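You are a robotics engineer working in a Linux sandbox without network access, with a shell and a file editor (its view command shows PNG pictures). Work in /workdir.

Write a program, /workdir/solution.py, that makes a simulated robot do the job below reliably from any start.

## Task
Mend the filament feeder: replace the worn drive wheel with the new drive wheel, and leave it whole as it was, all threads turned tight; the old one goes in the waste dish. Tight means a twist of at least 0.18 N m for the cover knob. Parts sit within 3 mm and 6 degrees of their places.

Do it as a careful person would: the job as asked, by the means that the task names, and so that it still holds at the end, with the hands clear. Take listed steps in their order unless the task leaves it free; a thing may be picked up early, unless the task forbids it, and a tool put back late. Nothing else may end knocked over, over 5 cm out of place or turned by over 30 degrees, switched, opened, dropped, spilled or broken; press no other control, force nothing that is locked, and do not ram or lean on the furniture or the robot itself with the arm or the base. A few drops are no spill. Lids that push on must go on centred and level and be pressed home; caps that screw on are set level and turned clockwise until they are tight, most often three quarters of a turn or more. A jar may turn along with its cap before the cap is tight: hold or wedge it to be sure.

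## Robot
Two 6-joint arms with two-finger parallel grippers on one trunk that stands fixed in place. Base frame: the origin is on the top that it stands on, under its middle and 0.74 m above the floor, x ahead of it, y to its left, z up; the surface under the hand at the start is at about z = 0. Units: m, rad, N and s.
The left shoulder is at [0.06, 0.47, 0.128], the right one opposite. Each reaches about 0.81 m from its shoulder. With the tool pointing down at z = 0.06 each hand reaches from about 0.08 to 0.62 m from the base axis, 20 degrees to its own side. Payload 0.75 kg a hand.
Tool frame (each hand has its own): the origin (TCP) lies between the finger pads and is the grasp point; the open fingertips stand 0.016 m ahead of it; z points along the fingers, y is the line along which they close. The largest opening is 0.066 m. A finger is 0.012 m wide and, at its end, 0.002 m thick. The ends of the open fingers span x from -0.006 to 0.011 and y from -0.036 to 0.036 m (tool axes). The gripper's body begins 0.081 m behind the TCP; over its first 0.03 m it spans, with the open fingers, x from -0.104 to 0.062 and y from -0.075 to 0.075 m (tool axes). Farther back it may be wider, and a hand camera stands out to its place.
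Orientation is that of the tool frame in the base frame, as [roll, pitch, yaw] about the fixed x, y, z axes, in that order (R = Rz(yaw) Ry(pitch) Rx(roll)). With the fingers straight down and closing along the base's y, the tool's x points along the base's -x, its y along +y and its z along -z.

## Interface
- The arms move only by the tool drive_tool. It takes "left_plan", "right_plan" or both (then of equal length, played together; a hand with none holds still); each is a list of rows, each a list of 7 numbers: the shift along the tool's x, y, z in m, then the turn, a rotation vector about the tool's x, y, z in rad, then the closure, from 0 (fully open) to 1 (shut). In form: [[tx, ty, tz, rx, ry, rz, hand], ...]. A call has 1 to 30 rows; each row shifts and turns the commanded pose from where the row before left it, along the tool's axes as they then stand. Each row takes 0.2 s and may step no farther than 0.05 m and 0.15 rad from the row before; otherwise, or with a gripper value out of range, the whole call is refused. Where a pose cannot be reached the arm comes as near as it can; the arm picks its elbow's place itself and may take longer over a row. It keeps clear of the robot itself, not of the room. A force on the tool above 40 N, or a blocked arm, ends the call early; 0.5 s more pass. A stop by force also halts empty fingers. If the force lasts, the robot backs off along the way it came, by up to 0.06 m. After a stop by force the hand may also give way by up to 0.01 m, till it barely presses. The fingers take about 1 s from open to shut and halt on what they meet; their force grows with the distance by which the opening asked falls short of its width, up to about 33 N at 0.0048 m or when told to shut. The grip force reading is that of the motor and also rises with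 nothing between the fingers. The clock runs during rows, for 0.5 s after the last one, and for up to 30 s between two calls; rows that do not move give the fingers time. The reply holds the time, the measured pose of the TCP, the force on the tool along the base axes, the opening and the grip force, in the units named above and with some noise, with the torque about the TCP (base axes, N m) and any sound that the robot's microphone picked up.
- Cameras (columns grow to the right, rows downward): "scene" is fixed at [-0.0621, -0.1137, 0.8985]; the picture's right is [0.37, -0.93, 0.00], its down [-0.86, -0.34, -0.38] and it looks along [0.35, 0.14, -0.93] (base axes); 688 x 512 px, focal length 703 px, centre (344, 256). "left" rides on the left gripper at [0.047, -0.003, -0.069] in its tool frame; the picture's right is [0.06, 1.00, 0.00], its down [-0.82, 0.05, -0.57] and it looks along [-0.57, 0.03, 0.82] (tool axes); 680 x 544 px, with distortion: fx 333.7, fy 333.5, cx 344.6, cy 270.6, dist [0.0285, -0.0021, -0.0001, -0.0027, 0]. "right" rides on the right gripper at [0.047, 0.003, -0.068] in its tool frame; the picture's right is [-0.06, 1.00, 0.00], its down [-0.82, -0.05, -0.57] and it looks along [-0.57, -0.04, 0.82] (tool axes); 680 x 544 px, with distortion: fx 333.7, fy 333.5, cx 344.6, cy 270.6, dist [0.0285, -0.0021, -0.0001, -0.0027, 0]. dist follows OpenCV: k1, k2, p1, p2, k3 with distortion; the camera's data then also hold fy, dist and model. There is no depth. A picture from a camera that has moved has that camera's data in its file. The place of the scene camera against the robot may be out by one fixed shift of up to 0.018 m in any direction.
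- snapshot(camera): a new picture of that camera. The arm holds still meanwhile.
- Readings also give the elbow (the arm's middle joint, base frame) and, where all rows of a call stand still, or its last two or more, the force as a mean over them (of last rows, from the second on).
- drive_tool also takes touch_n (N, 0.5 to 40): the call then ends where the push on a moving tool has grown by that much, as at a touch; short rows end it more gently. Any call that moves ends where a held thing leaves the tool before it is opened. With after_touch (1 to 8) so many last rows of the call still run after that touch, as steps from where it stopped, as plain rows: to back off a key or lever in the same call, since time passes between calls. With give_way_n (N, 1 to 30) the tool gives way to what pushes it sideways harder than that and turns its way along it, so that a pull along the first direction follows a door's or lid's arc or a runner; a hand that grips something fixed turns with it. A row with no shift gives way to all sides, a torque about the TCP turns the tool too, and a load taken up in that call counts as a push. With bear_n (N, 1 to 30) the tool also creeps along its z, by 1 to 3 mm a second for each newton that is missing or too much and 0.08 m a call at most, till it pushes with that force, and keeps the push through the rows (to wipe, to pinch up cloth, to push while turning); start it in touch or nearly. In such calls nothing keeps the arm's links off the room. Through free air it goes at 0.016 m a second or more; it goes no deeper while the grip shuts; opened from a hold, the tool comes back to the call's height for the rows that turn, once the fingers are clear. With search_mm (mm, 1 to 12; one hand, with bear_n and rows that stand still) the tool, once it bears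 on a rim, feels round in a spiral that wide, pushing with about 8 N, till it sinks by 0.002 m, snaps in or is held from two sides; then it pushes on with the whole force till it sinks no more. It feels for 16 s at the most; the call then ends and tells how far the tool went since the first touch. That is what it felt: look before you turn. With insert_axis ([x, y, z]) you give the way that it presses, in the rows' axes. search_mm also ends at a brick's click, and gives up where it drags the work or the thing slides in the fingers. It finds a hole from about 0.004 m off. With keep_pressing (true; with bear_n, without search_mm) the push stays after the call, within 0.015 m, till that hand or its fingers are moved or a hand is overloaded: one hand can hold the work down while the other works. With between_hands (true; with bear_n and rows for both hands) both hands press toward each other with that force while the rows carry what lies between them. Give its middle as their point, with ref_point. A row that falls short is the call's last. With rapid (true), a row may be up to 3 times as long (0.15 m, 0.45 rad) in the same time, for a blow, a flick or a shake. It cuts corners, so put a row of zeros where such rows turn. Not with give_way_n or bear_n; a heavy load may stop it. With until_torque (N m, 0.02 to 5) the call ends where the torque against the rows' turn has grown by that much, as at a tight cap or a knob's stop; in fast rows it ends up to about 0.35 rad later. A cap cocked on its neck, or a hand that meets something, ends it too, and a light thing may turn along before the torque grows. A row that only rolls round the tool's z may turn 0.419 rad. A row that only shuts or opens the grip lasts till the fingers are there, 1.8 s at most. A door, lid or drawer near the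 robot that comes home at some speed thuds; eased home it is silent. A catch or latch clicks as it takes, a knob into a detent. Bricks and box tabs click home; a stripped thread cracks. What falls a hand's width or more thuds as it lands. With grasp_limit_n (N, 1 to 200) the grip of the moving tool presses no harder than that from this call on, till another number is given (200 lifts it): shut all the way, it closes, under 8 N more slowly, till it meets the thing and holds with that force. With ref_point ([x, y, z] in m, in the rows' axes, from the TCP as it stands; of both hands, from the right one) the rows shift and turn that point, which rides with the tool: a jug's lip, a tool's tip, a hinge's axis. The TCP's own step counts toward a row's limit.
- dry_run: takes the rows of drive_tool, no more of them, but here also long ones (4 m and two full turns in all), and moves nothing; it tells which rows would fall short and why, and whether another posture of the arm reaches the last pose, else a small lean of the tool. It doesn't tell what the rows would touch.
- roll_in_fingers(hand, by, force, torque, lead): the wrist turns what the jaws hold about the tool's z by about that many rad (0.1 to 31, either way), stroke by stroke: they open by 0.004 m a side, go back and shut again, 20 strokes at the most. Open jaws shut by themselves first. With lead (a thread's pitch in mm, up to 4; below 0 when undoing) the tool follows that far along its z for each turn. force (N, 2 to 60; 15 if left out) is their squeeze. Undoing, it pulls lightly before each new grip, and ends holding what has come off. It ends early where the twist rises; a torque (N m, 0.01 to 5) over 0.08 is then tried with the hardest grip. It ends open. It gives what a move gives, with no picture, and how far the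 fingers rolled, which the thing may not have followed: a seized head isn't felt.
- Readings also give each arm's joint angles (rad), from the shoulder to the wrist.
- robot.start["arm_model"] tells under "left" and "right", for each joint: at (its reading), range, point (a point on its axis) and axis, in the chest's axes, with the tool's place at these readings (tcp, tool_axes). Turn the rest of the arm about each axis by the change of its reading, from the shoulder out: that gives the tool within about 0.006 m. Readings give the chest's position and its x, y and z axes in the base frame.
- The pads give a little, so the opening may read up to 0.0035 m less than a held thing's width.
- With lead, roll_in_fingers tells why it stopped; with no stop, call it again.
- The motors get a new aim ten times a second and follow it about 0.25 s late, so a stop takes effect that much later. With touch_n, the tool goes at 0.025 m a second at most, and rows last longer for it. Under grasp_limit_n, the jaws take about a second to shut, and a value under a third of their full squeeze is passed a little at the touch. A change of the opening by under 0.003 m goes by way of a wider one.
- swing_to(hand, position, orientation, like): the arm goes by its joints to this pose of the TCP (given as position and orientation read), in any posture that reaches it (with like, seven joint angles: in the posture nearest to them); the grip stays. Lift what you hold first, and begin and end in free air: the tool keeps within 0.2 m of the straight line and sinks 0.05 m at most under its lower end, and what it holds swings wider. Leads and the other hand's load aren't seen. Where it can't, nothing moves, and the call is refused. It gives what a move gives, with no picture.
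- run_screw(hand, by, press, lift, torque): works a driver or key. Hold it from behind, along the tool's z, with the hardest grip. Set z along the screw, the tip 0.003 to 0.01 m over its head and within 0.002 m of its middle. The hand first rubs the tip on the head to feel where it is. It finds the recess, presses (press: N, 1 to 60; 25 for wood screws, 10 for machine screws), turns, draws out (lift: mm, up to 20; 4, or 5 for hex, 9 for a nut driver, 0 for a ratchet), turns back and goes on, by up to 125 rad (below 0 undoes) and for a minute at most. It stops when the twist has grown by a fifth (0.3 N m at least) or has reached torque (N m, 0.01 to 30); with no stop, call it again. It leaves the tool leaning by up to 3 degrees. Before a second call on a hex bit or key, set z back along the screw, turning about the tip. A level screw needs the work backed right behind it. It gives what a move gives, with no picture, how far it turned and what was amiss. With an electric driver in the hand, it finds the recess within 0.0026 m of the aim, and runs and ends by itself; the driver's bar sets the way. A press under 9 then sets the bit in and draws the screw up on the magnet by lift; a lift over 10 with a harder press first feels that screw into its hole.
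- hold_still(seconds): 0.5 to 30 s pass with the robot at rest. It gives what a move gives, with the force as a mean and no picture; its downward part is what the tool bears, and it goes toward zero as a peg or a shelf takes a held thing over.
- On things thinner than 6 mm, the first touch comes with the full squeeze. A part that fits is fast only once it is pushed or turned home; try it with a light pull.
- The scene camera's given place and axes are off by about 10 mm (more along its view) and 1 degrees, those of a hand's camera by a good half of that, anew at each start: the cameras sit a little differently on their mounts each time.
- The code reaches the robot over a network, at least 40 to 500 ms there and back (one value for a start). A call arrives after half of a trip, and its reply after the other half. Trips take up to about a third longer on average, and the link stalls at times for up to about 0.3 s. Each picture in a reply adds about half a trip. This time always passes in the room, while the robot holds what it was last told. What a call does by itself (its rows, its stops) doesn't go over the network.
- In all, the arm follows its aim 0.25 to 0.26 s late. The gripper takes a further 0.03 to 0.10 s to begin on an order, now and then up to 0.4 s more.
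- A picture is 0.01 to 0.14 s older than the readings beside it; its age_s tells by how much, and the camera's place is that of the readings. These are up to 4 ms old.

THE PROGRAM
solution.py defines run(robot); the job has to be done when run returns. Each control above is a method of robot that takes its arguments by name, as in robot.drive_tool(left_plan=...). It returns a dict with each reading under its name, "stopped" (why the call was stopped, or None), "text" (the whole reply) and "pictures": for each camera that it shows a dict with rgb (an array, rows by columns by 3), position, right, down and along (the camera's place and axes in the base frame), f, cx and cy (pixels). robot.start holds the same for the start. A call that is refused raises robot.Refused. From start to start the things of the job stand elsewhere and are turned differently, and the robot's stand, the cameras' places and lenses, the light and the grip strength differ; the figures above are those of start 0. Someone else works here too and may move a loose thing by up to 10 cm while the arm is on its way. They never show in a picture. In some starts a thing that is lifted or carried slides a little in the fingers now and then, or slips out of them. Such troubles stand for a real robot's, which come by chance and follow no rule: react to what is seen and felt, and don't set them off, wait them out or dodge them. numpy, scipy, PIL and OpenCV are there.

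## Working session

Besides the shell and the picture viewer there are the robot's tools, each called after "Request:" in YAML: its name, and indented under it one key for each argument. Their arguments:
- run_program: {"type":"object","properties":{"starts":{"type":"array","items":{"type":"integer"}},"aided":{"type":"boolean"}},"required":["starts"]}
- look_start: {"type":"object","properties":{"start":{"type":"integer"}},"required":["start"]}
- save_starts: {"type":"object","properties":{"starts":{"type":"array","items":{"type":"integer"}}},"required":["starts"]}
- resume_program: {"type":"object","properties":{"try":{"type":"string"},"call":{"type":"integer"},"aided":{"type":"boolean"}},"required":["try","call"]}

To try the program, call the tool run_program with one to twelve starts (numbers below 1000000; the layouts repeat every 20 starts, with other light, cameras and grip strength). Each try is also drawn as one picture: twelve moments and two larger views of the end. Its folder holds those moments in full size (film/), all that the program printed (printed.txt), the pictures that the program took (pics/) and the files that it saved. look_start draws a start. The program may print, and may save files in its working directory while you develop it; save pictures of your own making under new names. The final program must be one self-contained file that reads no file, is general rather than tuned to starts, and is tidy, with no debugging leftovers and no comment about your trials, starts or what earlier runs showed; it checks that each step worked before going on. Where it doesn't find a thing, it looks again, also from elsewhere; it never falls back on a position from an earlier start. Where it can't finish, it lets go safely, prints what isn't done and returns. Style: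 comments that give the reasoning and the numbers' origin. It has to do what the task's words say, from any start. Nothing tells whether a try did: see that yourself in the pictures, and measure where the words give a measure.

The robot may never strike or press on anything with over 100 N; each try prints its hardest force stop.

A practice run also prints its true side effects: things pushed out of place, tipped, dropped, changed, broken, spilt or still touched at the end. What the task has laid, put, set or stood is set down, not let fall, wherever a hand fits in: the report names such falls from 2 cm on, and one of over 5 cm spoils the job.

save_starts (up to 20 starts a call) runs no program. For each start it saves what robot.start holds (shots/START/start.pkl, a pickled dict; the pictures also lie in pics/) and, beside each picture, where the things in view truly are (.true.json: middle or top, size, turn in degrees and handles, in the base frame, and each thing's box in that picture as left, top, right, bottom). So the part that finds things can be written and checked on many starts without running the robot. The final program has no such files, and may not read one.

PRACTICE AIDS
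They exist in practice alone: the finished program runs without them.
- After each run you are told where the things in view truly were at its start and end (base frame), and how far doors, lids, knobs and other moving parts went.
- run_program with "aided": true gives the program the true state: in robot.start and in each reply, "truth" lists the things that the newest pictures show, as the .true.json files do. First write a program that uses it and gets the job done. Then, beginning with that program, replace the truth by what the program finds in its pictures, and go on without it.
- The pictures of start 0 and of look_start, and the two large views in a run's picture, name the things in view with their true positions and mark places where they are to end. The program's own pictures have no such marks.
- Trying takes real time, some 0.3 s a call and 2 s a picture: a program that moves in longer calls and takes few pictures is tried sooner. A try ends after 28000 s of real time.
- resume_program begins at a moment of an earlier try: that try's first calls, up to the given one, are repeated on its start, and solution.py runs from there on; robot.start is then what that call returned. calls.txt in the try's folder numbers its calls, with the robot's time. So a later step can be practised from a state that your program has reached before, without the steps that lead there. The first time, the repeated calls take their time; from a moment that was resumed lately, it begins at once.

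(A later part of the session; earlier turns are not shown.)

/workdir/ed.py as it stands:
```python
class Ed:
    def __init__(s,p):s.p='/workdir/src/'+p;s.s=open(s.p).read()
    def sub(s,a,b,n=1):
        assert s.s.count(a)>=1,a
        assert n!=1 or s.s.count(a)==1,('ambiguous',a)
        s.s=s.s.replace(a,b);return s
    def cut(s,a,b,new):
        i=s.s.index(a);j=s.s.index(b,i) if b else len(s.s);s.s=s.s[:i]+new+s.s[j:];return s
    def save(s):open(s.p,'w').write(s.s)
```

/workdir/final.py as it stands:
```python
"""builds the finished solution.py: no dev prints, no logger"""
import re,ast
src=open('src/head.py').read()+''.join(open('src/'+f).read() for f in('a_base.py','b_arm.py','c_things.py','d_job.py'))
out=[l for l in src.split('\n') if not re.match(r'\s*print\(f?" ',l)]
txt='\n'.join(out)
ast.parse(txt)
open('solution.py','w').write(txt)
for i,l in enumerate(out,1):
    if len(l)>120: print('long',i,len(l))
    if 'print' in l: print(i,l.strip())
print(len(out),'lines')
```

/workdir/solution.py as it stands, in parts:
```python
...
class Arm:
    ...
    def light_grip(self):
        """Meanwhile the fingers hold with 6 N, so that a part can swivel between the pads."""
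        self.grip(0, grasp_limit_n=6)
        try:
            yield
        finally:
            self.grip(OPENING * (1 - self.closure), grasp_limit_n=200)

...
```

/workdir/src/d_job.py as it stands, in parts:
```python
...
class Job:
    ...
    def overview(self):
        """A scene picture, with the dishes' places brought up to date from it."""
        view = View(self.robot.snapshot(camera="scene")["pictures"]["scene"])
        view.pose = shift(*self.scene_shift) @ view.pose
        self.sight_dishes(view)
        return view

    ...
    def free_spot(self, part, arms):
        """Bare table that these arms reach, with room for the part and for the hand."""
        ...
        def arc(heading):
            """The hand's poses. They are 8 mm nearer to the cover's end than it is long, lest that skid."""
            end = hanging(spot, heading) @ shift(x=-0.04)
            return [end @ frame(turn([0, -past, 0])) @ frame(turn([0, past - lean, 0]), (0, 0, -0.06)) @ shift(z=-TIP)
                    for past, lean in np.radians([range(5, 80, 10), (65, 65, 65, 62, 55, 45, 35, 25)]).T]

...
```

```bash
cd /workdir; sed -n 596,690p src/d_job.py; sed -n 885,989p src/d_job.py; cat src/head.py
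```

```text
        share = bare[self.table.index(self.table.pixel(apply(inv(self.table.pose), rim)))].mean(1)
        merit = (np.minimum(room, wanted) + 0.1 * share - (spans.max(0) > REACH - 0.005)
                 - 0.03 * np.abs(spans - 0.36).max(0) - 0.03 * norm(spots - self.feeder.pose[:3, 3], axis=1))
        print("  spot", spots[merit.argmax()], "room", room[merit.argmax()], "bare", share[merit.argmax()])
        return spots[merit.argmax()]

    def set_down(self, part, spot, place, headings=ALL_ROUND):
        arm = self.arm

        def merit(heading):
            return self.merit([self.holding(spot, heading)], self.lying(), part.opening)

        # If there is a choice, the hand should also be able to take it again from the other side.
        heading = max(headings, key=lambda heading: merit(heading) + 0.02 * merit(heading + np.pi))
        self.travel(self.holding(spot, heading))
        arm.move(self.holding(spot + [0, 0, 0.04], heading))
        view = self.look()
        print("  red", view.share_of(RED, ring(*spot, 0.03, 12)))
        if place == WASTE and view.share_of(RED, ring(*spot, 0.03, 12)) < 0.6:
            self.waste.pose = None
            raise Trouble("the waste dish is not where it was")
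        arm.move(self.holding(spot + [0, 0, 0.012], heading), 0.01)
        if not arm.lower(0.03):
            raise Trouble(f"there was nothing under the {part.name}")
        print("  set down", (arm.pose @ self.in_hand)[:3, 3], arm.upthrust)
        self.let_go(part, TABLE)
        arm.move(shift(z=0.04) @ arm.pose)
        self.follow(part, 0.01)
        self.put(part, place)

    def let_go(self, part, place):
        self.check_hold()
        part.pose = self.arm.pose @ self.in_hand
        if tilt_of(part.pose) < np.arctan2(*part.size[1:]):     # it leans too little to fall on its side
            part.pose = upright(part.pose, part.middle[2])
        self.arm.release(part.opening)
        self.put(part, place)

    def put_aside(self, part, arms):
        self.overview()
        self.set_down(part, self.free_spot(part, arms), TABLE)

    def discard(self, part):
        self.overview()
        if self.waste.pose is None and all(self.waste.pose is None for _ in self.lookouts(self.feeder.pose[:3, 3])):
            raise Trouble("the waste dish was not found")
        self.hover(self.waste.pose[:3, 3])
        self.sight_dishes(self.look())
        self.set_down(part, self.waste.pose[:3, 3] + [0, 0, 0.004], WASTE)      # its floor is 4 mm thick

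    def turn_cover(self):
        """Lay the held cover on its other face.

        The hand takes it 12 mm from one end, leans back till it stands on the other end, and leads
        it on over that end and down, while it swivels between the pads.
        """
        arm, cover = self.arm, self.cover
        self.face_down = False
        self.overview()
        spot = self.free_spot(cover, [arm])
        # The hand leans sideways. Outward it would come into line with the forearm, where the wrist flips.
        sideways = arm.bearing(spot) + np.radians([-80, -65, 65, 80])
        self.set_down(cover, spot, TABLE, sideways)
        grips = [(heading, LEAN, -0.028 - cover.lead) for heading in cover.grips]
        self.take_loose(cover, max(grips, key=lambda grip: self.merit(
            approach(cover.grasp(cover.pose, *grip)), self.lying(but=cover), cover.opening)))
        self.in_hand = inv(arm.pose) @ cover.pose

        def arc(heading):
            """The hand's poses. They are 8 mm nearer to the cover's end than it is long, lest that skid."""
            end = hanging(spot, heading) @ shift(x=-0.04)
            return [end @ frame(turn([0, -past, 0])) @ frame(turn([0, past - lean, 0]), (0, 0, -0.06)) @ shift(z=-TIP)
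                    for past, lean in np.radians([range(5, 80, 10), (65, 65, 65, 62, 55, 45, 35, 25)]).T]

        heading = max(sideways, key=lambda heading: self.merit(arc(heading), self.lying(), cover.opening))
        self.travel(hanging(spot, heading))
        for height in (0.12, 0.02):
            arm.move(shift(z=height) @ arc(heading)[0])
        with arm.light_grip():
            for T in arc(heading):
                arm.move(T, 0.006, touching=True)
                print("  arc", arm.gap(T, arm.pose) * [1e3, 1e3, 1e3, 57, 57, 57], arm.reply[arm.side + "_force"], arm.width)
            tips = apply(arm.pose, (0, 0, TIP)) * [1, 1, 0]
            self.in_hand = inv(arm.pose) @ standing(tips, heading_of(arm.pose @ self.in_hand))
            self.let_go(cover, TABLE)
        arm.move(shift(z=0.05) @ arm.pose)
        self.follow(cover, 0.045)
        print("  laid", (cover.pose[:3, 3] - tips) @ yaw_turn(heading) * 1000)
        if (cover.pose[:3, 3] - tips) @ yaw_turn(heading)[:, 0] < 0:
            self.face_down = self.failures < 4      # it fits either way up, so this is no reason to give up
            raise Trouble("the cover has swung back onto the same face")

    # ---- putting on

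    def well_held(self, part):

    def due(self):
        """The part to be dealt with next, or None when the job is done."""
        order = [part for part in self.parts if part.place in (HAND, ASTRAY)]
        if self.new.place != FEEDER:
            order += [part for part in (self.knob, self.cover, self.worn) if part.place == FEEDER]
            order += [self.new if self.worn.place == WASTE else self.worn]
        else:
            order += [self.cover if self.cover.place != FEEDER else None if self.tight else self.knob]
        return order[0]

    def advance(self, part):
        """Take a part one step farther."""
        goal = (self.waste if part is self.worn and self.waste.pose is not None else self.feeder).pose[:3, 3]
        going_on = part is self.new or self.new.place == FEEDER
        if part.place in (TABLE, ASTRAY):
            self.pick_up(part, goal)
        elif part.place == FEEDER:
            self.use(self.carrier(self.feeder.pose[:3, 3], goal))
            if part is not self.knob:
                self.take_off(part)
            elif going_on:
                self.screw()
            else:
                self.unscrew()
        elif self.arm.span(goal) > REACH and self.arm is not self.nearest_arm(goal):
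            self.put_aside(part, self.arms)     # the other arm takes it on from there
        elif part is self.worn:
            self.discard(part)
        elif part is self.cover and self.face_down:
            self.turn_cover()
        elif going_on and self.well_held(part):
            self.fit(part)
        else:
            self.put_aside(part, [self.arm])

    def free_hand(self):
        """Make it safe to move off. A part that is down on its pegs may have caught there, so it is left there."""
        arm, part = self.arm, self.held
        if part and not self.holds():
            x, y, _ = middle = apply(arm.pose @ self.in_hand, part.middle)
            if part is self.cover and self.feeder.gap_to(middle) < 0.04:
                self.dropped = middle[:2]
            part.pose = standing((x, y, 0), yaw_of(arm.pose @ self.in_hand))
            self.put(part, ASTRAY)
        elif part:
            aside, height = self.misplacement(part)
            if aside < ON_PEGS and height < part.free - part.seat[2] - 0.004:
                self.let_go(part, FEEDER)
        if not self.held and arm.closure == 1:
            arm.release(arm.width + 0.01)

    def recover(self, part):
        """Get clear after a step with this part has failed, and take nothing about it for granted."""
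        self.free_hand()
        if part.place in (HAND, FEEDER):
            self.seek_feeder()
        if part.place == FEEDER:
            part.pose = self.seat_of(part)
            self.put(part, ASTRAY)

    def mend(self):
        """Work step by step. Thirteen steps do the job; the rest are there for hand-overs and troubles."""
        self.survey()
        failed, troubles = None, []
        for _ in range(50):
            try:
                if failed:
                    self.recover(failed)
                failed = self.due()
                if failed is None:
                    return
                self.advance(failed)
                failed = None
            except Trouble as trouble:
                self.failures += 1
                troubles.append(str(trouble))
                if troubles.count(str(trouble)) > 5:    # that often, it is no longer chance
                    raise
                print(f"Trouble: {trouble}.")
        raise Trouble("too many steps have failed")

    def leave(self):
        """End with empty hands, clear of the work."""
        with suppress(Trouble):
            self.free_hand()
            if self.held:
                self.put_aside(self.held, [self.arm])
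        with suppress(Trouble):
            self.park()

    def undone(self):
        goals = {self.worn: WASTE, self.new: FEEDER, self.cover: FEEDER, self.knob: FEEDER}
        items = [f"the {part.name} is not {goal}" for part, goal in goals.items() if part.place != goal]
        return items + ["the knob has not been tightened"] * (not self.tight)


def run(robot):
    job = Job(robot)
    try:
        job.mend()
    except Trouble as trouble:
        print(f"Giving up: {trouble}.")
    job.leave()
    print("Not done: " + "; ".join(job.undone()) + "." if job.undone() else "Done.")
"""Replace the worn drive wheel of a filament feeder.

The knob is unscrewed, the cover lifted off, the worn wheel put into the waste dish, the new one
slipped onto the shaft, and cover and knob go back on. One arm works at a time.

The arms' readings are out by more than the parts' play, so every approach is guided by the hand
camera: edge models of the feeder and of the held part are fitted to the same picture. The program
keeps track of where each part is and chooses the next step from that, so a part that has been
moved or has slipped out of the fingers is looked for and taken up again.
"""
```

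```bash
cd /workdir; cat > e8.py <<'EOF'
from ed import Ed
e=Ed('d_job.py')
e.sub("""        self.face_down = False
        self.overview()
        spot = self.free_spot(cover, [arm])
""","""        again = self.failures < 5       # it fits either way up, so a trouble here is no reason to give up
        self.face_down = again
        self.overview()
        spot = self.free_spot(cover, [arm])
""")
e.sub("""        with arm.light_grip():
            for T in arc(heading):
""","""        self.face_down = False
        with arm.light_grip():
            for T in arc(heading):
""")
e.sub("""            self.face_down = self.failures < 4      # it fits either way up, so this is no reason to give up
""","""            self.face_down = again
""")
e.save()
EOF
python3 e8.py; grep -n "0\.086" src/*.py; python3 final.py; python3 -m py_compile solution.py; awk 'length>120{print FILENAME": "FNR": "length}' solution.py; grep -n "print(" solution.py; wc -l solution.py; python3 -m pyflakes solution.py 2>&1 | head
```

```text
src/d_job.py:14:PLATE, DECK, TOP = 0.013, 0.06, 0.086   # heights of the feeder's base plate, its deck, and its cover or pegs
src/d_job.py:268:            for knob in self.knob.candidates(view, 0.086):
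1806 print(f"Trouble: {trouble}.")
1829 print(f"Giving up: {trouble}.")
1831 print("Not done: " + "; ".join(job.undone()) + "." if job.undone() else "Done.")
1832 lines
1806:                print(f"Trouble: {trouble}.")
1829:        print(f"Giving up: {trouble}.")
1831:    print("Not done: " + "; ".join(job.undone()) + "." if job.undone() else "Done.")
1831 solution.py
python3.13: No module named pyflakes
```

```bash
cd /workdir; sed -i 's/self.knob.candidates(view, 0.086)/self.knob.candidates(view, TOP)/' src/d_job.py; python3 final.py; sed -n 1,400p solution.py
```

```text
1806 print(f"Trouble: {trouble}.")
1829 print(f"Giving up: {trouble}.")
1831 print("Not done: " + "; ".join(job.undone()) + "." if job.undone() else "Done.")
1832 lines
"""Replace the worn drive wheel of a filament feeder.

The knob is unscrewed, the cover lifted off, the worn wheel put into the waste dish, the new one
slipped onto the shaft, and cover and knob go back on. One arm works at a time.

The arms' readings are out by more than the parts' play, so every approach is guided by the hand
camera: edge models of the feeder and of the held part are fitted to the same picture. The program
keeps track of where each part is and chooses the next step from that, so a part that has been
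moved or has slipped out of the fingers is looked for and taken up again.
"""
from contextlib import contextmanager, suppress
from copy import copy
from functools import cache, cached_property
from itertools import product

import cv2
import numpy as np
from scipy.spatial import ConvexHull
from scipy.spatial.transform import Rotation

inv, norm = np.linalg.inv, np.linalg.norm


class Trouble(Exception):
    """A step could not be done."""


# ------------------------------------------------------------------ frames

def frame(rotation=None, position=(0, 0, 0)):
    T = np.eye(4)
    T[:3, 3] = position
    if rotation is not None:
        T[:3, :3] = rotation
    return T


def shift(x=0.0, y=0.0, z=0.0):
    return frame(None, (x, y, z))


def turn(rotvec):
    return Rotation.from_rotvec(rotvec).as_matrix()


def rotvec(R):
    return Rotation.from_matrix(R).as_rotvec()


def yaw_turn(angle):
    return turn([0, 0, angle])


def twist(x):
    return frame(turn(x[3:]), x[:3])


def apply(T, points):
    return np.asarray(points, float) @ T[:3, :3].T + T[:3, 3]


def wrap(angle):
    return (angle + np.pi) % (2 * np.pi) - np.pi


def standing(position, yaw=0.0):
    return frame(yaw_turn(yaw), position)


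def yaw_of(T):
    return np.arctan2(T[1, 0], T[0, 0])


def upright(T, height):
    """The standing pose that agrees with T at this height over its foot."""
    return standing(apply(T, (0, 0, height)) - (0, 0, height), yaw_of(T))


def hanging(position, heading):
    """Tool pose with the fingers straight down and the camera looking toward `heading`."""
    return frame(yaw_turn(heading) @ np.diag([-1.0, 1.0, -1.0]), position)


def heading_of(T):
    return np.arctan2(-T[0, 1], T[1, 1])


def tilt_of(T):
    """The angle between a frame's z axis and the plumb line."""
    return np.arccos(min(1.0, abs(T[2, 2])))


def dip_of(T):
    """The angle between a frame's z axis and straight down."""
    return np.arccos(np.clip(-T[2, 2], -1, 1))


def tipped(T, R, pivot):
    """A pose, turned by R about a point."""
    return frame(R, pivot - R @ pivot) @ T


def turned(T, angles):
    return [T @ standing((0, 0, 0), angle) for angle in angles]


# ------------------------------------------------------------------ shapes

def line(a, b, step=0.0012, vague=0.0):
    """Rows of points along a straight edge: place, tangent, and by how much light may shift the edge."""
    a, b = np.array(a, float), np.array(b, float)
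    n = max(1, round(norm(b - a) / step))
    points = a + ((np.arange(n) + 0.5) / n)[:, None] * (b - a)
    return np.c_[points, np.tile([*(b - a) / norm(b - a), vague], (n, 1))]


class Mark:
    """A closed line on a surface, given by its corners in millimetres."""

    def __init__(self, corners, vague=0.0):
        self.corners = np.asarray(corners) / 1000
        self.edges = np.vstack([line(a, b, vague=vague / 1000)
                                for a, b in zip(self.corners, np.roll(self.corners, 1, 0))])

    def shows(self, eye):
        return self.edges

    def hides(self, points, eye):
        return np.zeros(len(points), bool)

    def gap_to(self, points):
        return np.inf


class Solid:
    """A convex body, given by its corners in millimetres.

    One that isn't `drawn` only hides things; one without `rims` shows only its rounded sides.
    """

    def __init__(self, *corners, vague=0.0, drawn=True, rims=True):
        self.corners = np.vstack(corners) / 1000
        hull = ConvexHull(self.corners)
        self.planes = np.unique(hull.equations.round(7), axis=0)
        edges, faces = [], []
        for i, (triangle, neighbours) in enumerate(zip(hull.simplices, hull.neighbors)):
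            for k, j in enumerate(neighbours):
                if i < j and hull.equations[i, :3] @ hull.equations[j, :3] < 0.9999:
                    edges.append(line(*self.corners[np.delete(triangle, k)], vague=vague / 1000))
                    faces += [hull.equations[[i, j], :3]] * len(edges[-1])
        self.edges, self.faces = np.vstack(edges), np.array(faces)
        self.sharp = (self.faces[:, 0] * self.faces[:, 1]).sum(1) < 0.6
        self.drawn = drawn & (rims | ~self.sharp)

    def shows(self, eye):
        """Its outline, and the sharp edges that face the eye."""
        facing = np.einsum("nkj,nj->nk", self.faces, eye - self.edges[:, :3]) > 0
        return self.edges[self.drawn & ((facing[:, 0] != facing[:, 1]) | (facing[:, 0] & self.sharp))]

    def hides(self, points, eye):
        """Which points have this body, less a skin of 0.1 mm, between them and the eye."""
        out = points @ self.planes[:, :3].T + self.planes[:, 3] + 0.0001
        gain = self.planes[:, :3] @ eye + self.planes[:, 3] + 0.0001 - out
        cross = -out / np.where(gain == 0, 1e-12, gain)
        return np.where(gain < 0, cross, 0).max(1).clip(0) < np.where(gain >= 0, cross, 1).min(1)

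    def gap_to(self, points):
        """How far the nearest of these points lies outside, at the least."""
        return (points @ self.planes[:, :3].T + self.planes[:, 3]).max(-1).min()


def seen_edges(shape, T):
    """The edges of a shape (a list of solids and marks) that a camera sees, T being its pose there."""
    eye = inv(T)[:3, 3]
    edges = np.vstack([piece.shows(eye) for piece in shape])
    return edges[~np.any([piece.hides(edges[:, :3], eye) for piece in shape], axis=0)]


def corners_of(shape):
    return np.vstack([piece.corners for piece in shape])


def ring(x, y, z, radius, n=None):
    """The corners of a level polygon; with n left out, enough of them to pass for a circle."""
    n = n or int(10 + 2.5 * radius)
    a = np.arange(n) / n * 2 * np.pi
    return np.c_[x + radius * np.cos(a), y + radius * np.sin(a), np.full(n, z)]


def block(xs, ys, zs, **options):
    return Solid([(x, y, z) for x in xs for y in ys for z in zs], **options)


def cylinder(x, y, zs, radius, **options):
    return Solid(*[ring(x, y, z, radius) for z in zs], **options)


# ------------------------------------------------------------------ pictures

SEARCH_BLUR = 2.0   # pixels
# Hues in degrees, once the table is taken for grey; they keep within 15 degrees in any light.
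RED, YELLOW, GREEN, TEAL, ANY = 0, 42, 125, 182, None


class View:
    """One picture with its lens model; `pose` is the camera's pose in the base frame."""

    def __init__(self, picture):
        self.img = cv2.GaussianBlur(picture["rgb"].astype(np.float32), (0, 0), 0.8)
        self.focal = np.array([picture["f"], picture.get("fy", picture["f"])], float)
        self.centre = np.array([picture["cx"], picture["cy"]], float)
        self.dist = np.array(picture.get("dist", np.zeros(5)), float)
        axes = np.array([picture["right"], picture["down"], picture["along"]], float).T
        self.pose = frame(Rotation.from_matrix(axes).as_matrix(), picture["position"])
        self.clear = np.zeros(self.img.shape[:2], np.uint8)     # 1 where nothing is in the way
        self.clear[4:-4, 4:-4] = 1

    @cached_property
    def slopes(self):
        """How clearly the colour changes at each pixel, from 0 to 1, in each of six directions."""
        smooth = cv2.GaussianBlur(self.img, (0, 0), SEARCH_BLUR)
        gx, gy = (cv2.Sobel(smooth, -1, *d, scale=1 / 8) for d in ((1, 0), (0, 1)))
        slopes = np.array([norm(np.cos(a) * gx + np.sin(a) * gy, axis=2) for a in np.arange(6) * np.pi / 6])
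        return slopes / (slopes + 4)

    def pixel(self, P):
        """Pixels of points given in the camera's frame."""
        depth = np.maximum(P[..., 2], 0.005)
        x, y = P[..., 0] / depth, P[..., 1] / depth
        k1, k2, p1, p2, k3 = self.dist
        r = np.minimum(x * x + y * y, 4)
        g = 1 + r * (k1 + r * (k2 + r * k3))
        bent = [x * g + 2 * p1 * x * y + p2 * (r + 2 * x * x),
                y * g + p1 * (r + 2 * y * y) + 2 * p2 * x * y]
        return np.stack(bent, -1) * self.focal + self.centre

    def on_level(self, pixels, z):
        """Where these pixels' rays meet the height z."""
        K = np.array([[self.focal[0], 0, self.centre[0]], [0, self.focal[1], self.centre[1]], [0, 0, 1]])
        flat = cv2.undistortPoints(np.asarray(pixels, float).reshape(-1, 1, 2), K, self.dist).reshape(-1, 2)
        rays = np.c_[flat, np.ones(len(flat))] @ self.pose[:3, :3].T
        return self.pose[:3, 3] + rays * ((z - self.pose[2, 3]) / rays[:, 2])[:, None]

    @cached_property
    def tints(self):
        """Hue, saturation and brightness of each pixel against the table, the palest large surface."""
        top = self.img.max(2)
        pale = top - self.img.min(2) < 0.25 * top
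        table = np.median(self.img[pale & (top >= np.median(top[pale]))], axis=0)
        return cv2.split(cv2.cvtColor(self.img / table, cv2.COLOR_RGB2HSV))

    def coloured(self, hue):
        hues, saturation, brightness = self.tints
        tolerance, least = {RED: (11, 0.42), YELLOW: (18, 0.35)}.get(hue, (24, 0.2))
        return (np.abs((hues - hue + 180) % 360 - 180) < tolerance) & (saturation > least) & (brightness > 0.15)

    def silhouette(self, points, margin=0):
        """The pixels within the convex hull of these points, or up to `margin` pixels outside it."""
        hull = cv2.convexHull(self.pixel(apply(inv(self.pose), points)).round().astype(np.int32))
        inside = cv2.fillConvexPoly(np.zeros_like(self.clear), hull, 1)
        return cv2.dilate(inside, np.ones((2 * margin + 1,) * 2)) > 0

    def block_out(self, points):
        self.clear[self.silhouette(points, 4)] = 0

    def without(self, shape, T, z):
        """This picture less the edges of a shape at the pose T, and less its pieces that reach above z."""
        view, lines, seen = copy(self), np.zeros_like(self.clear), inv(self.pose) @ T
        lines[self.index(self.pixel(apply(seen, seen_edges(shape, seen)[:, :3])))] = 1
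        view.clear = self.clear * (cv2.dilate(lines, np.ones((7, 7))) == 0)
        for corners in (apply(T, piece.corners) for piece in shape):
            if corners[:, 2].max() > z:
                view.block_out(corners)
        return view

    def share_of(self, hue, points):
        """How much of what is in sight within the hull of these points has this hue, glare aside."""
        glare = (self.tints[2] > 1) & ~self.coloured(hue)
        inside = self.silhouette(points) & (self.clear > 0) & ~glare
        return self.coloured(hue)[inside].sum() / max(1, inside.sum())

    def index(self, pixels):
        columns, rows = np.moveaxis(pixels.round().astype(int), -1, 0)
        return rows.clip(0, self.clear.shape[0] - 1), columns.clip(0, self.clear.shape[1] - 1)


def sample(img, pixels):
    return cv2.remap(img, pixels[..., 0].astype(np.float32), pixels[..., 1].astype(np.float32),
                     cv2.INTER_CUBIC, borderMode=cv2.BORDER_REPLICATE)


def edge_pixels(view, T, edges):
    """Pixels of edge points, with the edge's direction and normal in the picture."""
    P = apply(T, edges[:, :3])
    at = view.pixel(P)
    along = view.pixel(P + 1e-4 * edges[:, 3:6] @ T[:3, :3].T) - at
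    along /= norm(along, axis=1)[:, None] + 1e-12
    return at, along, np.c_[along[:, 1], -along[:, 0]]


def seek_edges(view, T, edges, reach):
    """For each model point, the nearest clear step in colour within `reach` pixels across the edge."""
    at, along, across = edge_pixels(view, T, edges)
    steps = np.arange(-reach - 1, reach + 1.01, 0.5)
    probes = at[:, None] + steps[None, :, None] * across[:, None]
    profile = sum(sample(view.img, probes + k * along[:, None]) for k in (-1, 0, 1)) / 3
    slope = norm(profile[:, 2:] - profile[:, :-2], axis=2) * view.clear[view.index(probes[:, 1:-1])]
    before, here, after, steps = slope[:, :-2], slope[:, 1:-1], slope[:, 2:], steps[2:-2]
    peaks = here * ((here >= before) & (here > after) & (before * after > 0))
    # Strength counts only up to a point, so that a glaring edge doesn't draw its faint neighbour to it.
    best = np.arange(len(at)), (peaks / (peaks + 15) * np.exp(-0.5 * (steps / reach) ** 2)).argmax(1)
    vertex = 0.5 * (before[best] - after[best]) / (before[best] - 2 * here[best] + after[best] - 1e-9)
    offset = steps[best[1]] + 0.5 * np.clip(vertex, -1, 1)
    return at + offset[:, None] * across, across, peaks[best]


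def fit_edges(view, guess, model, reaches, spread, least=0.5):
    """Refine a guess of a thing's pose in the camera's frame till its edges lie on the picture's.

    model(T) gives the edges in sight; `spread` holds the three shifts and three turns by which
    the guess may be off. Returns the pose and the share of the edges that were found in place.
    A few edges fit anywhere, so the share shrinks where less than the part `least` of them shows.
    """
    T, x, prior = guess, np.zeros(6), 1 / np.array(spread) ** 2
    for reach in reaches:
        edges = model(T)
        shown = view.clear[view.index(view.pixel(apply(T, edges[:, :3])))] > 0
        edges = edges[shown]
        if len(edges) < 30:
            return T, 0.0
        found, across, strength = seek_edges(view, T, edges, reach)
        seen = strength > 5     # grey levels a pixel; the grain stays below this
        blur = np.hypot(0.5, edges[:, 6] * view.focal[0] / apply(T, edges[:, :3])[:, 2])

        def misfit(x):
            return ((view.pixel(apply(guess @ twist(x), edges[:, :3])) - found) * across).sum(1)

        for k in range(4):
            r = misfit(x)
            J = np.array([(misfit(x + 1e-6 * e) - r) / 1e-6 for e in np.eye(6)]).T
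            # Neighbouring points err alike, so ten of them count for one.
            weight = seen / (10 * blur ** 2) / (1 + (r / np.maximum(1.3 * blur, reach / (2 + k))) ** 2) ** 2
            x = x - np.linalg.solve(J.T @ (J * weight[:, None]) + np.diag(prior),
                                    J.T @ (weight * r) + prior * x)
        T = guess @ twist(x)
    return T, np.average(seen & (np.abs(misfit(x)) < 2 * blur), weights=1 / blur) * min(1, shown.mean() / least)


def match(view, guesses, shape, span, spread, least=0.5):
    """Fit a shape that lies up to `span` aside of one of these poses.

    A grid of poses is scored by the picture's slopes across the shape's edges, and the best few
    are refined. Returns the pose and the share of the edges that were found in place.
    """
    eye, slopes, scored = inv(view.pose), np.where(view.clear, view.slopes, 0.3), []
    for T in eye @ np.array(guesses):
        # Grid steps of two blur widths in the picture leave no edge farther than one from a grid pose.
        middle = apply(T, corners_of(shape)).mean(0)
        step = 2 * SEARCH_BLUR * max(0.05, middle[2], 0.6 * norm(middle)) / view.focal[0]
        side = np.arange(-np.ceil(span / step), np.ceil(span / step) + 1) * step
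        offsets = np.stack(np.meshgrid(side, side, [0.0]), -1).reshape(-1, 3) @ eye[:3, :3].T
        edges = seen_edges(shape, T)
        edges = edges[::len(edges) // 300 + 1]
        across = edge_pixels(view, T, edges)[2]
        way = np.round(np.arctan2(across[:, 1], across[:, 0]) / np.pi * 6).astype(int) % 6
        points = apply(T, edges[:, :3])
        score = np.concatenate([slopes[(way, *view.index(view.pixel(points + chunk[:, None])))].mean(1)
                                for chunk in np.array_split(offsets, len(offsets) // 500 + 1)])
        scored += [(score[k], shift(*offsets[k]) @ T) for k in np.argsort(score)[-2:]]
    best = [T for _, T in sorted(scored, key=lambda pair: -pair[0])]
    starts = ((best[0], (14, 10, 7, 4, 3, 2)), (best[0], (6, 4, 3, 2)), (best[1], (6, 4, 3, 2)),
              (eye @ guesses[0], (4, 3, 2, 2)))
    T, share = best_of(fit_edges(view, T, lambda T: seen_edges(shape, T), reaches, spread, least)
                       for T, reaches in starts)
    return view.pose @ T, share


def best_of(fits):
    return max(fits, key=lambda fit: fit[1], default=(None, 0.0))


def patches(view, hue, z, hidden=False):
    """The patches of one hue, laid out at the height z: (pose, length, width) of each."""
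    if hue is ANY:      # no hue to go by: whatever is lighter or darker than what lies round it
        brightness, reach = view.tints[2], int(0.06 * view.focal[0] / (view.pose[2, 3] - z)) | 1
        around = cv2.medianBlur(np.clip(100 * brightness, 1, 255).astype(np.uint8), min(reach, 201)) / 100
        mask = (brightness < 0.78 * around) | (brightness > 1.3 * around)
    else:
        mask = view.coloured(hue)
    mask = cv2.morphologyEx(np.where(hidden, 0, mask * view.clear), cv2.MORPH_OPEN, np.ones((2, 2)))
    mask = cv2.morphologyEx(mask, cv2.MORPH_CLOSE, np.ones((3, 3)))
    found = []
    for outline in cv2.findContours(mask, cv2.RETR_EXTERNAL, cv2.CHAIN_APPROX_SIMPLE)[0]:
        if cv2.contourArea(outline) >= 12:
            flat = view.on_level(cv2.convexHull(outline), z)[:, :2]
            middle, (length, width), angle = cv2.minAreaRect(flat.astype(np.float32))
            yaw = np.radians(angle) + (np.pi / 2 if width > length else 0)
            found.append((standing((*middle, 0), yaw), max(length, width), min(length, width)))
    return found
```

```bash
cd /workdir; sed -n 400,860p solution.py
```

```text
# ------------------------------------------------------------------ the hands

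OPENING = 0.066             # widest opening
TIP = 0.016                 # the fingertips stand this far ahead of the TCP
WRIST = 2.85                # the roll joint ends at 3.05 rad
JOINTS = [0, 1, 3, 4, 5, 6]  # the third of the seven joint readings is a dummy
# By how much (rad) each joint trails its command through friction; measured with small steps.
DEAD_BAND = np.array([0.0025, 0.019, 0.006, 0.002, 0.003, 0.0025])
# Steps (rad) below which a joint is left alone. The wrist's joints move in jerks of 0.006 rad,
# over a millimetre at the fingertips, so fine work lets the hand lean rather than use them.
LEAST_STEP = np.array([0.0005, 0.003, 0.001, 0.006, 0.006, 0.006])
LEAST_FINE_STEP = np.array([0.0005, 0.003, 0.001, 0.025, 0.025, 0.008])


def finger_edges():
    """Outline of the open fingers' ends in the tool's frame, measured in hand pictures."""
    edges = []
    for side in (-1, 1):
        near, far = np.array([0.00855, side * 0.033, TIP]), np.array([-0.0016, side * 0.033, TIP])
        back = near + [0, side * 0.00125, 0]
        outer, inner = np.array([0.244, side * 0.2885, -1]), np.array([-0.177, 0, -1])
        for a, b, step in ((back + 0.013 * outer, back + 0.002 * outer, 0.0007),
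                           (0.85 * near + 0.15 * far, 0.15 * near + 0.85 * far, 0.0006),
                           (far + 0.003 * inner, far + 0.022 * inner, 0.0012)):
            edges.append(line(a, b, step) if side < 0 else line(b, a, step))
    return np.vstack(edges)


def finger_corners(width, side):
    """The corners of a wedge that holds one finger, in the tool's frame."""
    return np.array([(x, side * (width / 2 + y), TIP - back)
                     for back, xs, thick in ((0, (-0.0018, 0.0087), 0.0015), (0.07, (-0.015, 0.027), 0.024))
                     for x in xs for y in (0, thick)])


class Arm:
    """One arm. Its poses are true ones: the readings, corrected by what the camera has shown."""

    def __init__(self, robot, side):
        self.robot, self.side = robot, side
        model = robot.start["arm_model"][side]
        chest = np.array(robot.start["chest position"])
        self.home = np.array(model["at"])[JOINTS]
        self.pivots = np.array(model["point"])[JOINTS] + chest
        self.axes = np.array(model["axis"])[JOINTS]
        self.axes /= norm(self.axes, axis=1)[:, None]
        self.home_tool = frame(Rotation.from_matrix(np.array(model["tool_axes"]).T).as_matrix(),
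                               model["tcp"] + chest)
        self.shoulder, self.wrist = self.pivots[1], apply(inv(self.home_tool), self.pivots[4])
        self.slack = np.zeros(6)      # command minus reading, joint by joint
        self.error = np.zeros(6)      # true minus read pose, in axes that swing with the arm
        self.closure = 0.0
        self.note(robot.start)
        self.stated_mount = inv(self.reading) @ View(robot.start["pictures"][side]).pose
        self.mount = self.stated_mount

    # ---- kinematics

    def forward(self, q):
        """Tool pose and Jacobian at these joint angles."""
        T, axes, pivots = np.eye(4), [], []
        for axis, pivot, angle in zip(self.axes, self.pivots, q - self.home):
            axes.append(T[:3, :3] @ axis)
            pivots.append(apply(T, pivot))
            R = turn(axis * angle)
            T = T @ frame(R, pivot - R @ pivot)
        T = T @ self.home_tool
        return T, np.c_[np.cross(axes, T[:3, 3] - np.array(pivots)), axes].T

    @staticmethod
    def gap(T, goal):
        return np.r_[goal[:3, 3] - T[:3, 3], rotvec(goal[:3, :3] @ T[:3, :3].T)]

    def inverse(self, goal, q):
        for _ in range(30):
            T, J = self.forward(q)
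            gap = self.gap(T, goal)
            if norm(gap) < 1e-6:
                return q
            step = np.linalg.solve(J.T @ J + 1e-6 * np.eye(6), J.T @ gap)
            q = q + step * min(1, 0.3 / norm(step))
        raise Trouble(f"a place is beyond the {self.side} arm's reach")

    def bearing(self, point):
        return np.arctan2(point[1] - self.shoulder[1], point[0] - self.shoulder[0])

    def wrist_at(self, T):
        """About where the wrist's roll joint stands at this pose."""
        return wrap(self.bearing(T[:3, 3]) - heading_of(T))

    def strain(self, T):
        """How much a pose asks of the wrist; over 1 is too much.

        A lean adds to its roll, and one with the fingers pointing back at the shoulder bends it far.
        """
        outward = T[:3, 2] @ yaw_turn(self.bearing(T[:3, 3]))[:, 0]
        return (abs(self.wrist_at(T)) + tilt_of(T)) / WRIST + max(0, -outward) / 0.7

    def span(self, point):
        return norm(np.asarray(point)[:2] - self.shoulder[:2])

    def overreach(self, T):
        """By how much a pose is too far out. Upper arm and forearm span 0.597 m with the elbow still bent."""
        wrist = apply(self.corrected(T, -1), self.wrist) - self.shoulder
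        return max(0.0, norm(wrist[:2]) - np.sqrt(0.597 ** 2 - wrist[2] ** 2))

    def within_reach(self, T, leeway=0.0):
        return shift(*yaw_turn(self.bearing(T[:3, 3])) @ [min(0, leeway - self.overreach(T)), 0, 0]) @ T

    def leant_out(self, T):
        """The fingertips get up to 3 cm farther out if the hand leans."""
        angle = min(0.15, self.overreach(T) / (norm(self.wrist) + TIP))
        return tipped(T, turn(yaw_turn(self.bearing(T[:3, 3])) @ [0, -angle, 0]), apply(T, (0, 0, TIP)))

    def corrected(self, T, sign):
        swing = yaw_turn(self.bearing(T[:3, 3]))
        return frame(turn(sign * swing @ self.error[3:]) @ T[:3, :3], T[:3, 3] + sign * swing @ self.error[:3])

    @property
    def pose(self):
        return self.corrected(self.reading, 1)

    def level_by(self, T):
        """Learn the readings' error in height and lean from a thing that stands on the table.

        T is the pose of the thing's foot in the camera's frame.
        """
        up = (self.reading @ self.mount @ T)[:3, 2]
        self.error[3:] = np.cross(up, [0, 0, 1]) @ yaw_turn(self.bearing(self.reading[:3, 3]))
        self.error[2] -= (self.camera @ T)[2, 3]

    # ---- talking to the robot

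    def note(self, reply):
        self.reply = reply
        R = Rotation.from_euler("xyz", reply[self.side + "_orientation"]).as_matrix()
        self.reading = frame(R, reply[self.side + "_position"])
        self.q = self.inverse(self.reading, np.array(reply[self.side + "_joint angles"])[JOINTS])
        self.width = reply[self.side + "_gripper_width"]
        self.upthrust = reply[self.side + "_force"][2]

    def call(self, control, **arguments):
        """Use one of the robot's controls; tell whether it ran to its end."""
        try:
            self.note(control(**arguments))
        except self.robot.Refused as refusal:
            raise Trouble(f"a move was refused: {refusal}") from refusal
        return not self.reply["stopped"]

    def drive(self, rows, **options):
        return self.call(self.robot.drive_tool, **{self.side + "_plan": rows}, **options)

    def send(self, commands):
        """Command these joint angles in turn; rows are steps from the last commanded pose."""
        last, rows = self.forward(self.q + self.slack)[0], []
        for command in commands:
            T = self.forward(command)[0]
            step = inv(last) @ T
            x = np.r_[step[:3, 3], rotvec(step[:3, :3])]
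            n = int(max(norm(x[:3]) / 0.045, norm(x[3:]) / 0.14)) + 1
            rows += [[*map(float, x / n), self.closure]] * n
            last = T
        rows.append([0.0] * 6 + [self.closure])
        for first in range(0, len(rows), 30):
            if not self.drive(rows[first:first + 30]):
                self.slack = np.zeros(6)
                raise Trouble(f"the {self.side} arm stopped: {self.reply['stopped']}")
        self.slack = commands[-1] - self.q

    def reaches(self, poses):
        """Ask the robot whether the hand can come from above and go through these poses."""
        way = self.between(self.pose, shift(z=0.08) @ poses[0])[::-5][::-1] + poses
        way = np.array([self.forward(self.q + self.slack)[0]] + [self.corrected(T, -1) for T in way])
        rows = [[*map(float, T[:3, 3]), *map(float, rotvec(T[:3, :3])), self.closure] for T in inv(way[:-1]) @ way[1:]]
        with suppress(self.robot.Refused):
            return "fall short" not in self.robot.dry_run(**{self.side + "_plan": rows})["text"]
        return False

    def between(self, start, goal, step=0.025):
        """Poses on the straight way, drawn in where a lean would put them out of reach.

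        The wrist has no half turn to spare, so it may go the long way round.
        """
        yaw = np.diff([self.bearing(T[:3, 3]) - self.wrist_at(T) for T in (start, goal)])[0]
        way, lean = goal[:3, 3] - start[:3, 3], rotvec(yaw_turn(-yaw) @ goal[:3, :3] @ start[:3, :3].T)
        n = int(max(norm(way) / step, (abs(yaw) + norm(lean)) / 0.12)) + 1
        poses = [frame(yaw_turn(share * yaw) @ turn(share * lean) @ start[:3, :3], start[:3, 3] + share * way)
                 for share in np.arange(1, n + 1) / n]
        return [self.within_reach(T, max(self.overreach(start), self.overreach(goal))) for T in poses]

    def move(self, goal, step=0.025, least=LEAST_STEP, touching=False):
        """Go straight to a true pose, each joint being led by its dead band."""
        poses = [self.corrected(T, -1) for T in self.between(self.pose, self.leant_out(goal), step)]
        before, q, commands = self.q, self.q, []
        for T in poses:
            change = self.inverse(T, q) - q
            if len(poses) == 1:
                change = self.clean_step(change, least)
            lead = np.sign(change) * (np.abs(change) * len(poses) > 0.0005)
            q = q + change
            commands.append(q + lead * DEAD_BAND)
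        self.send(commands)
        # In free air a joint trails by its dead band at the most, and by just that if it slid.
        # Counting so makes the next command reach farther for a joint that fell short.
        if not touching:
            slid = lead * (self.q - before) > 0.004
            self.slack = np.where(slid, lead * DEAD_BAND, self.slack.clip(-DEAD_BAND, DEAD_BAND))

    def clean_step(self, change, least):
        """Let the other joints make up for steps too small to take, favouring the fingertips' sideways place."""
        T, J = self.forward(self.q)
        J[:3] += np.cross(J[3:].T, TIP * T[:3, 2]).T
        weighted = J / np.array([0.3, 0.3, 1, 10, 10, 10])[:, None]
        wanted, free = weighted @ change, np.ones(6, bool)
        while np.any(small := free & (np.abs(change) < least)):
            free[3 + np.flatnonzero(small[3:]) if small[3:].any() else small] = False    # the wrist's first
            change = np.zeros(6)
            if free.any():
                change[free] = np.linalg.lstsq(weighted[:, free], wanted, rcond=None)[0]
        return change

    def lower(self, depth, step=0.0025):
        """Go straight down by up to `depth`, and tell whether something stopped the tool.

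        Far out the arm is soft and a touch shows as a stall. Near the shoulder it is stiff and
        the force tells sooner: friction alone stays under 6 N in such steps.
        """
        top, down, sunk = self.pose, 0.0, 0.0
        while sunk < depth:
            down, before = max(down, sunk) + step, sunk
            self.move(shift(z=-down) @ top, least=LEAST_FINE_STEP, touching=True)
            sunk = top[2, 3] - self.pose[2, 3]
            if sunk - before < step / 2 and self.upthrust > 12 or sunk - before < step / 3 and down - sunk > 0.005:
                return True
        return False

    def press(self, share):
        """Push down with this share of some 15 N, for which the aim lies 8 mm and the dead bands lower.

        Far out the shoulder rises on the way down, so the joints are led by their levers, not by their steps.
        """
        step = self.inverse(shift(z=-0.008) @ self.reading, self.q) - self.q
        levers = self.forward(self.q)[1][2]
        self.send([self.q + share * (step - DEAD_BAND * np.sign(levers) * (np.abs(levers) > 0.1))])

    def bear(self, **options):
        """Press down with 8 N for a few seconds, and tell how far the tool sank."""
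        top = self.pose[2, 3]
        ran_out = self.drive([[0.0] * 6 + [self.closure]] * 10, bear_n=8, **options)
        self.slack = np.zeros(6)
        if ran_out:     # only a stop takes the push back; left in the command, it makes the hand jump on letting go
            position, orientation, like = (self.reply[f"{self.side}_{reading}"]
                                           for reading in ("position", "orientation", "joint angles"))
            self.call(self.robot.swing_to, hand=self.side, position=position, orientation=orientation, like=like)
        return top - self.pose[2, 3]

    def settle(self, goal):
        """Correct the pose by the readings, as far as the joints' stiction allows.

        The height comes last: far out, a step toward the shoulder may upset it by three times as much.
        """
        for _ in range(3):
            gap = self.gap(self.pose, goal)
            if norm(gap[:2]) > 0.0012 or norm(gap[3:]) > 0.04:
                self.move(goal)
        for _ in range(3):
            if abs(rise := goal[2, 3] - self.pose[2, 3]) > 0.0025:
                self.move(shift(z=rise) @ self.pose)

    def grip(self, opening, **options):
        """Set the fingers to this opening; 0 shuts them on whatever they meet."""
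        self.closure = float(np.clip(1 - opening / OPENING, 0, 1))
        command = self.q + self.slack
        self.drive([[0.0] * 6 + [self.closure]] * 2, **options)
        self.slack = command - self.q
        return self.width

    @contextmanager
    def light_grip(self):
        """Meanwhile the fingers hold with 6 N, so that a part can swivel between the pads."""
        self.grip(0, grasp_limit_n=6)
        try:
            yield
        finally:
            self.grip(OPENING * (1 - self.closure), grasp_limit_n=200)

    def release(self, opening):
        """Open, and stop pushing at the same time: else the hand would sink, or lift what it still holds."""
        self.closure = float(np.clip(1 - opening / OPENING, 0, 1))
        self.send([self.q])

    def roll(self, angle, pace=0.4, **options):
        """Turn the wrist alone; a positive angle is clockwise seen from above."""
        n = int(abs(angle) / pace) + 1
        command = self.q + self.slack
        rows = [[0.0] * 5 + [float(angle / n), self.closure]] * n + [[0.0] * 6 + [self.closure]]
        done = self.drive(rows, **options)
        self.slack = (command - self.q) * done
        self.slack[5] = 0
        return done

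    def look(self):
        view = View(self.robot.snapshot(camera=self.side)["pictures"][self.side])
        view.pose = self.camera
        return view

    @property
    def camera(self):
        return self.pose @ self.mount

    def find_mount(self):
        """The camera sits some millimetres off its stated place: measure it on the open fingers.

        Returns its pose in the tool's frame, and the share of the fingers' edges that were found.
        """
        view, edges = self.look(), finger_edges()
        shade = np.log(view.img.mean(2) + 8)
        T = inv(self.stated_mount)
        across = edge_pixels(view, T, edges)[2]
        side, depth = np.arange(-0.018, 0.0181, 0.001), np.arange(-0.022, 0.0221, 0.002)
        offsets = np.stack(np.meshgrid(side, side, depth), -1).reshape(-1, 3)
        best = []
        for chunk in np.array_split(offsets, 4):
            at = view.pixel(apply(T, edges[:, :3])[None] + chunk[:, None])
            best.append(np.clip(sample(shade, at + 4 * across) - sample(shade, at - 4 * across), -0.6, 0.6).mean(1))
        T = frame(None, offsets[np.concatenate(best).argmax()]) @ T
        T, share = fit_edges(view, T, lambda T: edges, (6, 4, 2), [0.02] * 3 + [0.003] * 3)
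        return inv(T), share


# ------------------------------------------------------------------ the things

# All sizes are in millimetres and were measured in hand-camera pictures. A thing's frame lies at
# its foot; the feeder's lies under the shaft, with x along the filament's way.
PIN, STUD = (33.5, 10.5), (0, -20.4)


def peg(x, y, zs, radius, tip):
    """A pin whose last two millimetres taper to the radius `tip`."""
    top = ring(x, y, zs[1], tip, 14)
    return [Solid(ring(x, y, zs[0], radius), ring(x, y, zs[1] - 2, radius), top), Mark(top)]


def feeder_shape():
    shape = [Mark([(-53.8, -44.1, 12.9), (53.8, -44.1, 12.9), (53.8, 44.1, 12.9), (-53.8, 44.1, 12.9)], vague=0.7),
             block((-30, 30), (-21, 21), (12.9, 51.7), drawn=False),                    # the motor
             Solid(*[ring(x, y, z, 4, 16) for x in (-36, 36) for y in (-22.8, 24.6) for z in (51.7, 59.6)], vague=0.2),
             cylinder(0, 18.8, (62.7, 70.35), 7.2), Mark(ring(0, 18.8, 70.35, 3.05)),   # the idler
             cylinder(*STUD, (59.6, 78), 4.7), *peg(*STUD, (78, 99.5), 2.87, 2.05),
             *peg(0, 0, (59.6, 77), 2.45, 1.6)]                                         # the shaft
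    for end in (-1, 1):     # guide block, pin, brass fitting, blue collar and the plate's screw
        shape += [block((end * 28.4, end * 38.9), (1.2, 19.6), (59.6, 78), vague=0.15),
                  *peg(end * PIN[0], PIN[1], (78, 88.2), 2.5, 1.5),
                  Solid(*[ring(66.8, 10.4, end * x, 4.47, 6)[:, ::-1] for x in (38.9, 48.6)]),
                  Solid(*[ring(66.8, 10.4, end * x, 3.65)[:, ::-1] for x in (48.6, 51)]),
                  Mark(ring(end * 42, 0, 12.9, 4.15), vague=0.3)]
    return shape


def wheel_shape(radius, z=0.0):
    """A wheel's teeth are too fine to follow: it passes for a cylinder of their mean radius."""
    return [cylinder(0, 0, (z, z + 14.8), radius, vague=0.25), Mark(ring(0, 0, z + 14.8, 2.7))]


def cover_shape(z=0.0):
    holes = ((0, 0, 6.5), (*PIN, 3.1), (-PIN[0], PIN[1], 3.1), (*STUD, 3.4))
    return [block((-40, 40), (-26.9, 25.1), (z, z + 8))] + [Mark(ring(x, y, z + 8, r)) for x, y, r in holes]


def knob_shape():
    angles = np.radians(36 * np.arange(10)[:, None] + [-11.2, -7.7, 7.7, 11.2]).ravel()
    lobes = np.tile([12.0, 13.53, 13.53, 12.0], 10)[:, None] * np.c_[np.cos(angles), np.sin(angles)]
    foot, skirt, top = (np.c_[lobes, np.full(40, z)] for z in (0, 0.3, 13.3))
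    return [Mark(foot), Mark(top), Solid(skirt, top, rims=False), Mark(ring(0, 0, 13.3, 3.3))]


def dish_shape(height):
    return [Mark([(x, y, height) for x, y in ((-60, -50), (60, -50), (60, 50), (-60, 50))])]


def pole_shape():
    return [Mark(ring(0, 0, z, 60 if z < 50 else 24, 12)) for z in range(0, 500, 25)]


class Thing:
    """Something on the table. `pose` is that of its foot, as last seen."""

    def __init__(self, name, shape, size, hues=()):
        self.name, self.shape, self.size, self.hues = name, shape, np.array(size) / 1000, hues
        self.outlines = self.size[None, :2]     # length and width from above, for each way it may lie
        self.pose = None

    def candidates(self, view, z=0.0, tolerance=1.0, hidden=False):
        """Poses of the patches that have its colour and size, for a foot at the height z.

        Those of just the right size come first, and among them the nearest to its last place.
        """
        last, found = np.zeros(2) if self.pose is None else self.pose[:2, 3], []
        for rank, hue in enumerate(self.hues):
            for pose, *sides in patches(view, hue, z + 0.6 * self.size[2], hidden):
                excess = sides - self.outlines
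                excess[:, 0] -= excess[:, 0].clip(0, self.size[2])      # seen aslant, its height adds to its length
                misfit = np.abs(excess).max(1).min() / (0.0035 + 0.06 * self.size[1])
                if misfit < tolerance:
                    found.append(((rank, misfit > 1, norm(pose[:2, 3] - last)), shift(z=z) @ pose))
        return [pose for _, pose in sorted(found, key=lambda pair: pair[0])]

    def gap_to(self, points):
        """How far these points lie outside its outline, seen from above."""
        return norm(np.maximum(np.abs(apply(inv(self.pose), points)[..., :2]) - self.size[:2] / 2, 0), axis=-1)


class Part(Thing):
    """A part of the feeder.

    seat: its foot in the feeder's frame; free: the height from which it is clear of its pegs;
    holes: where those go through it; pinch: where the fingertips take it; lead: how far the hand
    stands off that place toward its camera; width: the opening read when it is held; opening:
    the one to come down round it with; turns: those at which it looks different; grips: the
    hand's headings, against the part, at which the pads lie well on it; headings: those, against
    the feeder, at which the fingers have room on its seat.
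    """

    def __init__(self, name, shape, size, hues, place, *,
                 seat, free, holes, pinch, lead=0, width, opening, turns, grips, headings):
        super().__init__(name, shape, size, hues)
        self.place = place
        self.seat, self.pinch, self.holes = (np.array(points) / 1000 for points in (seat, pinch, holes))
        self.free, self.lead, self.width, self.opening = np.array([free, lead, width, opening]) / 1000
        self.turns, self.grips, self.headings = (np.radians(angles) for angles in (turns, grips, headings))
        self.middle = np.array([*self.pinch[:2], self.size[2] / 2])
        self.outlines = np.array([self.size[:2], self.size[::2]])

    def flipped(self, T):
        """Each part looks the same upside down: the other pose that its picture allows."""
        return T @ frame(turn([0, np.pi, 0]), (0, 0, self.size[2]))

    def facing_up(self, T):
        return T if T[2, 2] > 0 else self.flipped(T)

    def postures(self, T):
        """Poses in which it leans, or lies on its side, where it would stand at T."""
        poses = []
        for tilt, ways in ((0.45, 8), (0.95, 8), (np.pi / 2, 16)):
            rise = self.size[1] / 2 * np.sin(tilt) + self.size[2] / 2 * (np.cos(tilt) - 1)
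            for way in np.arange(8) / ways * 2 * np.pi:
                lean = turn(yaw_turn(way) @ [tilt, 0, 0])
                poses += [shift(z=rise) @ tipped(pose, lean, apply(T, self.middle)) for pose in turned(T, self.turns)]
        return poses

    def grasp(self, pose, heading, lean=0.0, offset=0.0):
        """The tool's pose that pinches it: as straight down as the closing line allows, then leant about that."""
        across = pose[:3, :3] @ hanging((0, 0, 0), heading)[:3, 1]
        ahead = np.cross(across, [0, 0, -1])
        ahead /= norm(ahead) + 1e-9
        R = np.c_[ahead, across, np.cross(ahead, across)] @ turn([0, lean, 0])
        # A leaning finger reaches lower by its corner, 6 mm off its middle line.
        middle = apply(pose, self.middle) + [0, 0, 0.006 * abs(np.sin(lean))]
        along = np.cross(self.facing_up(pose)[:3, 2], across)
```

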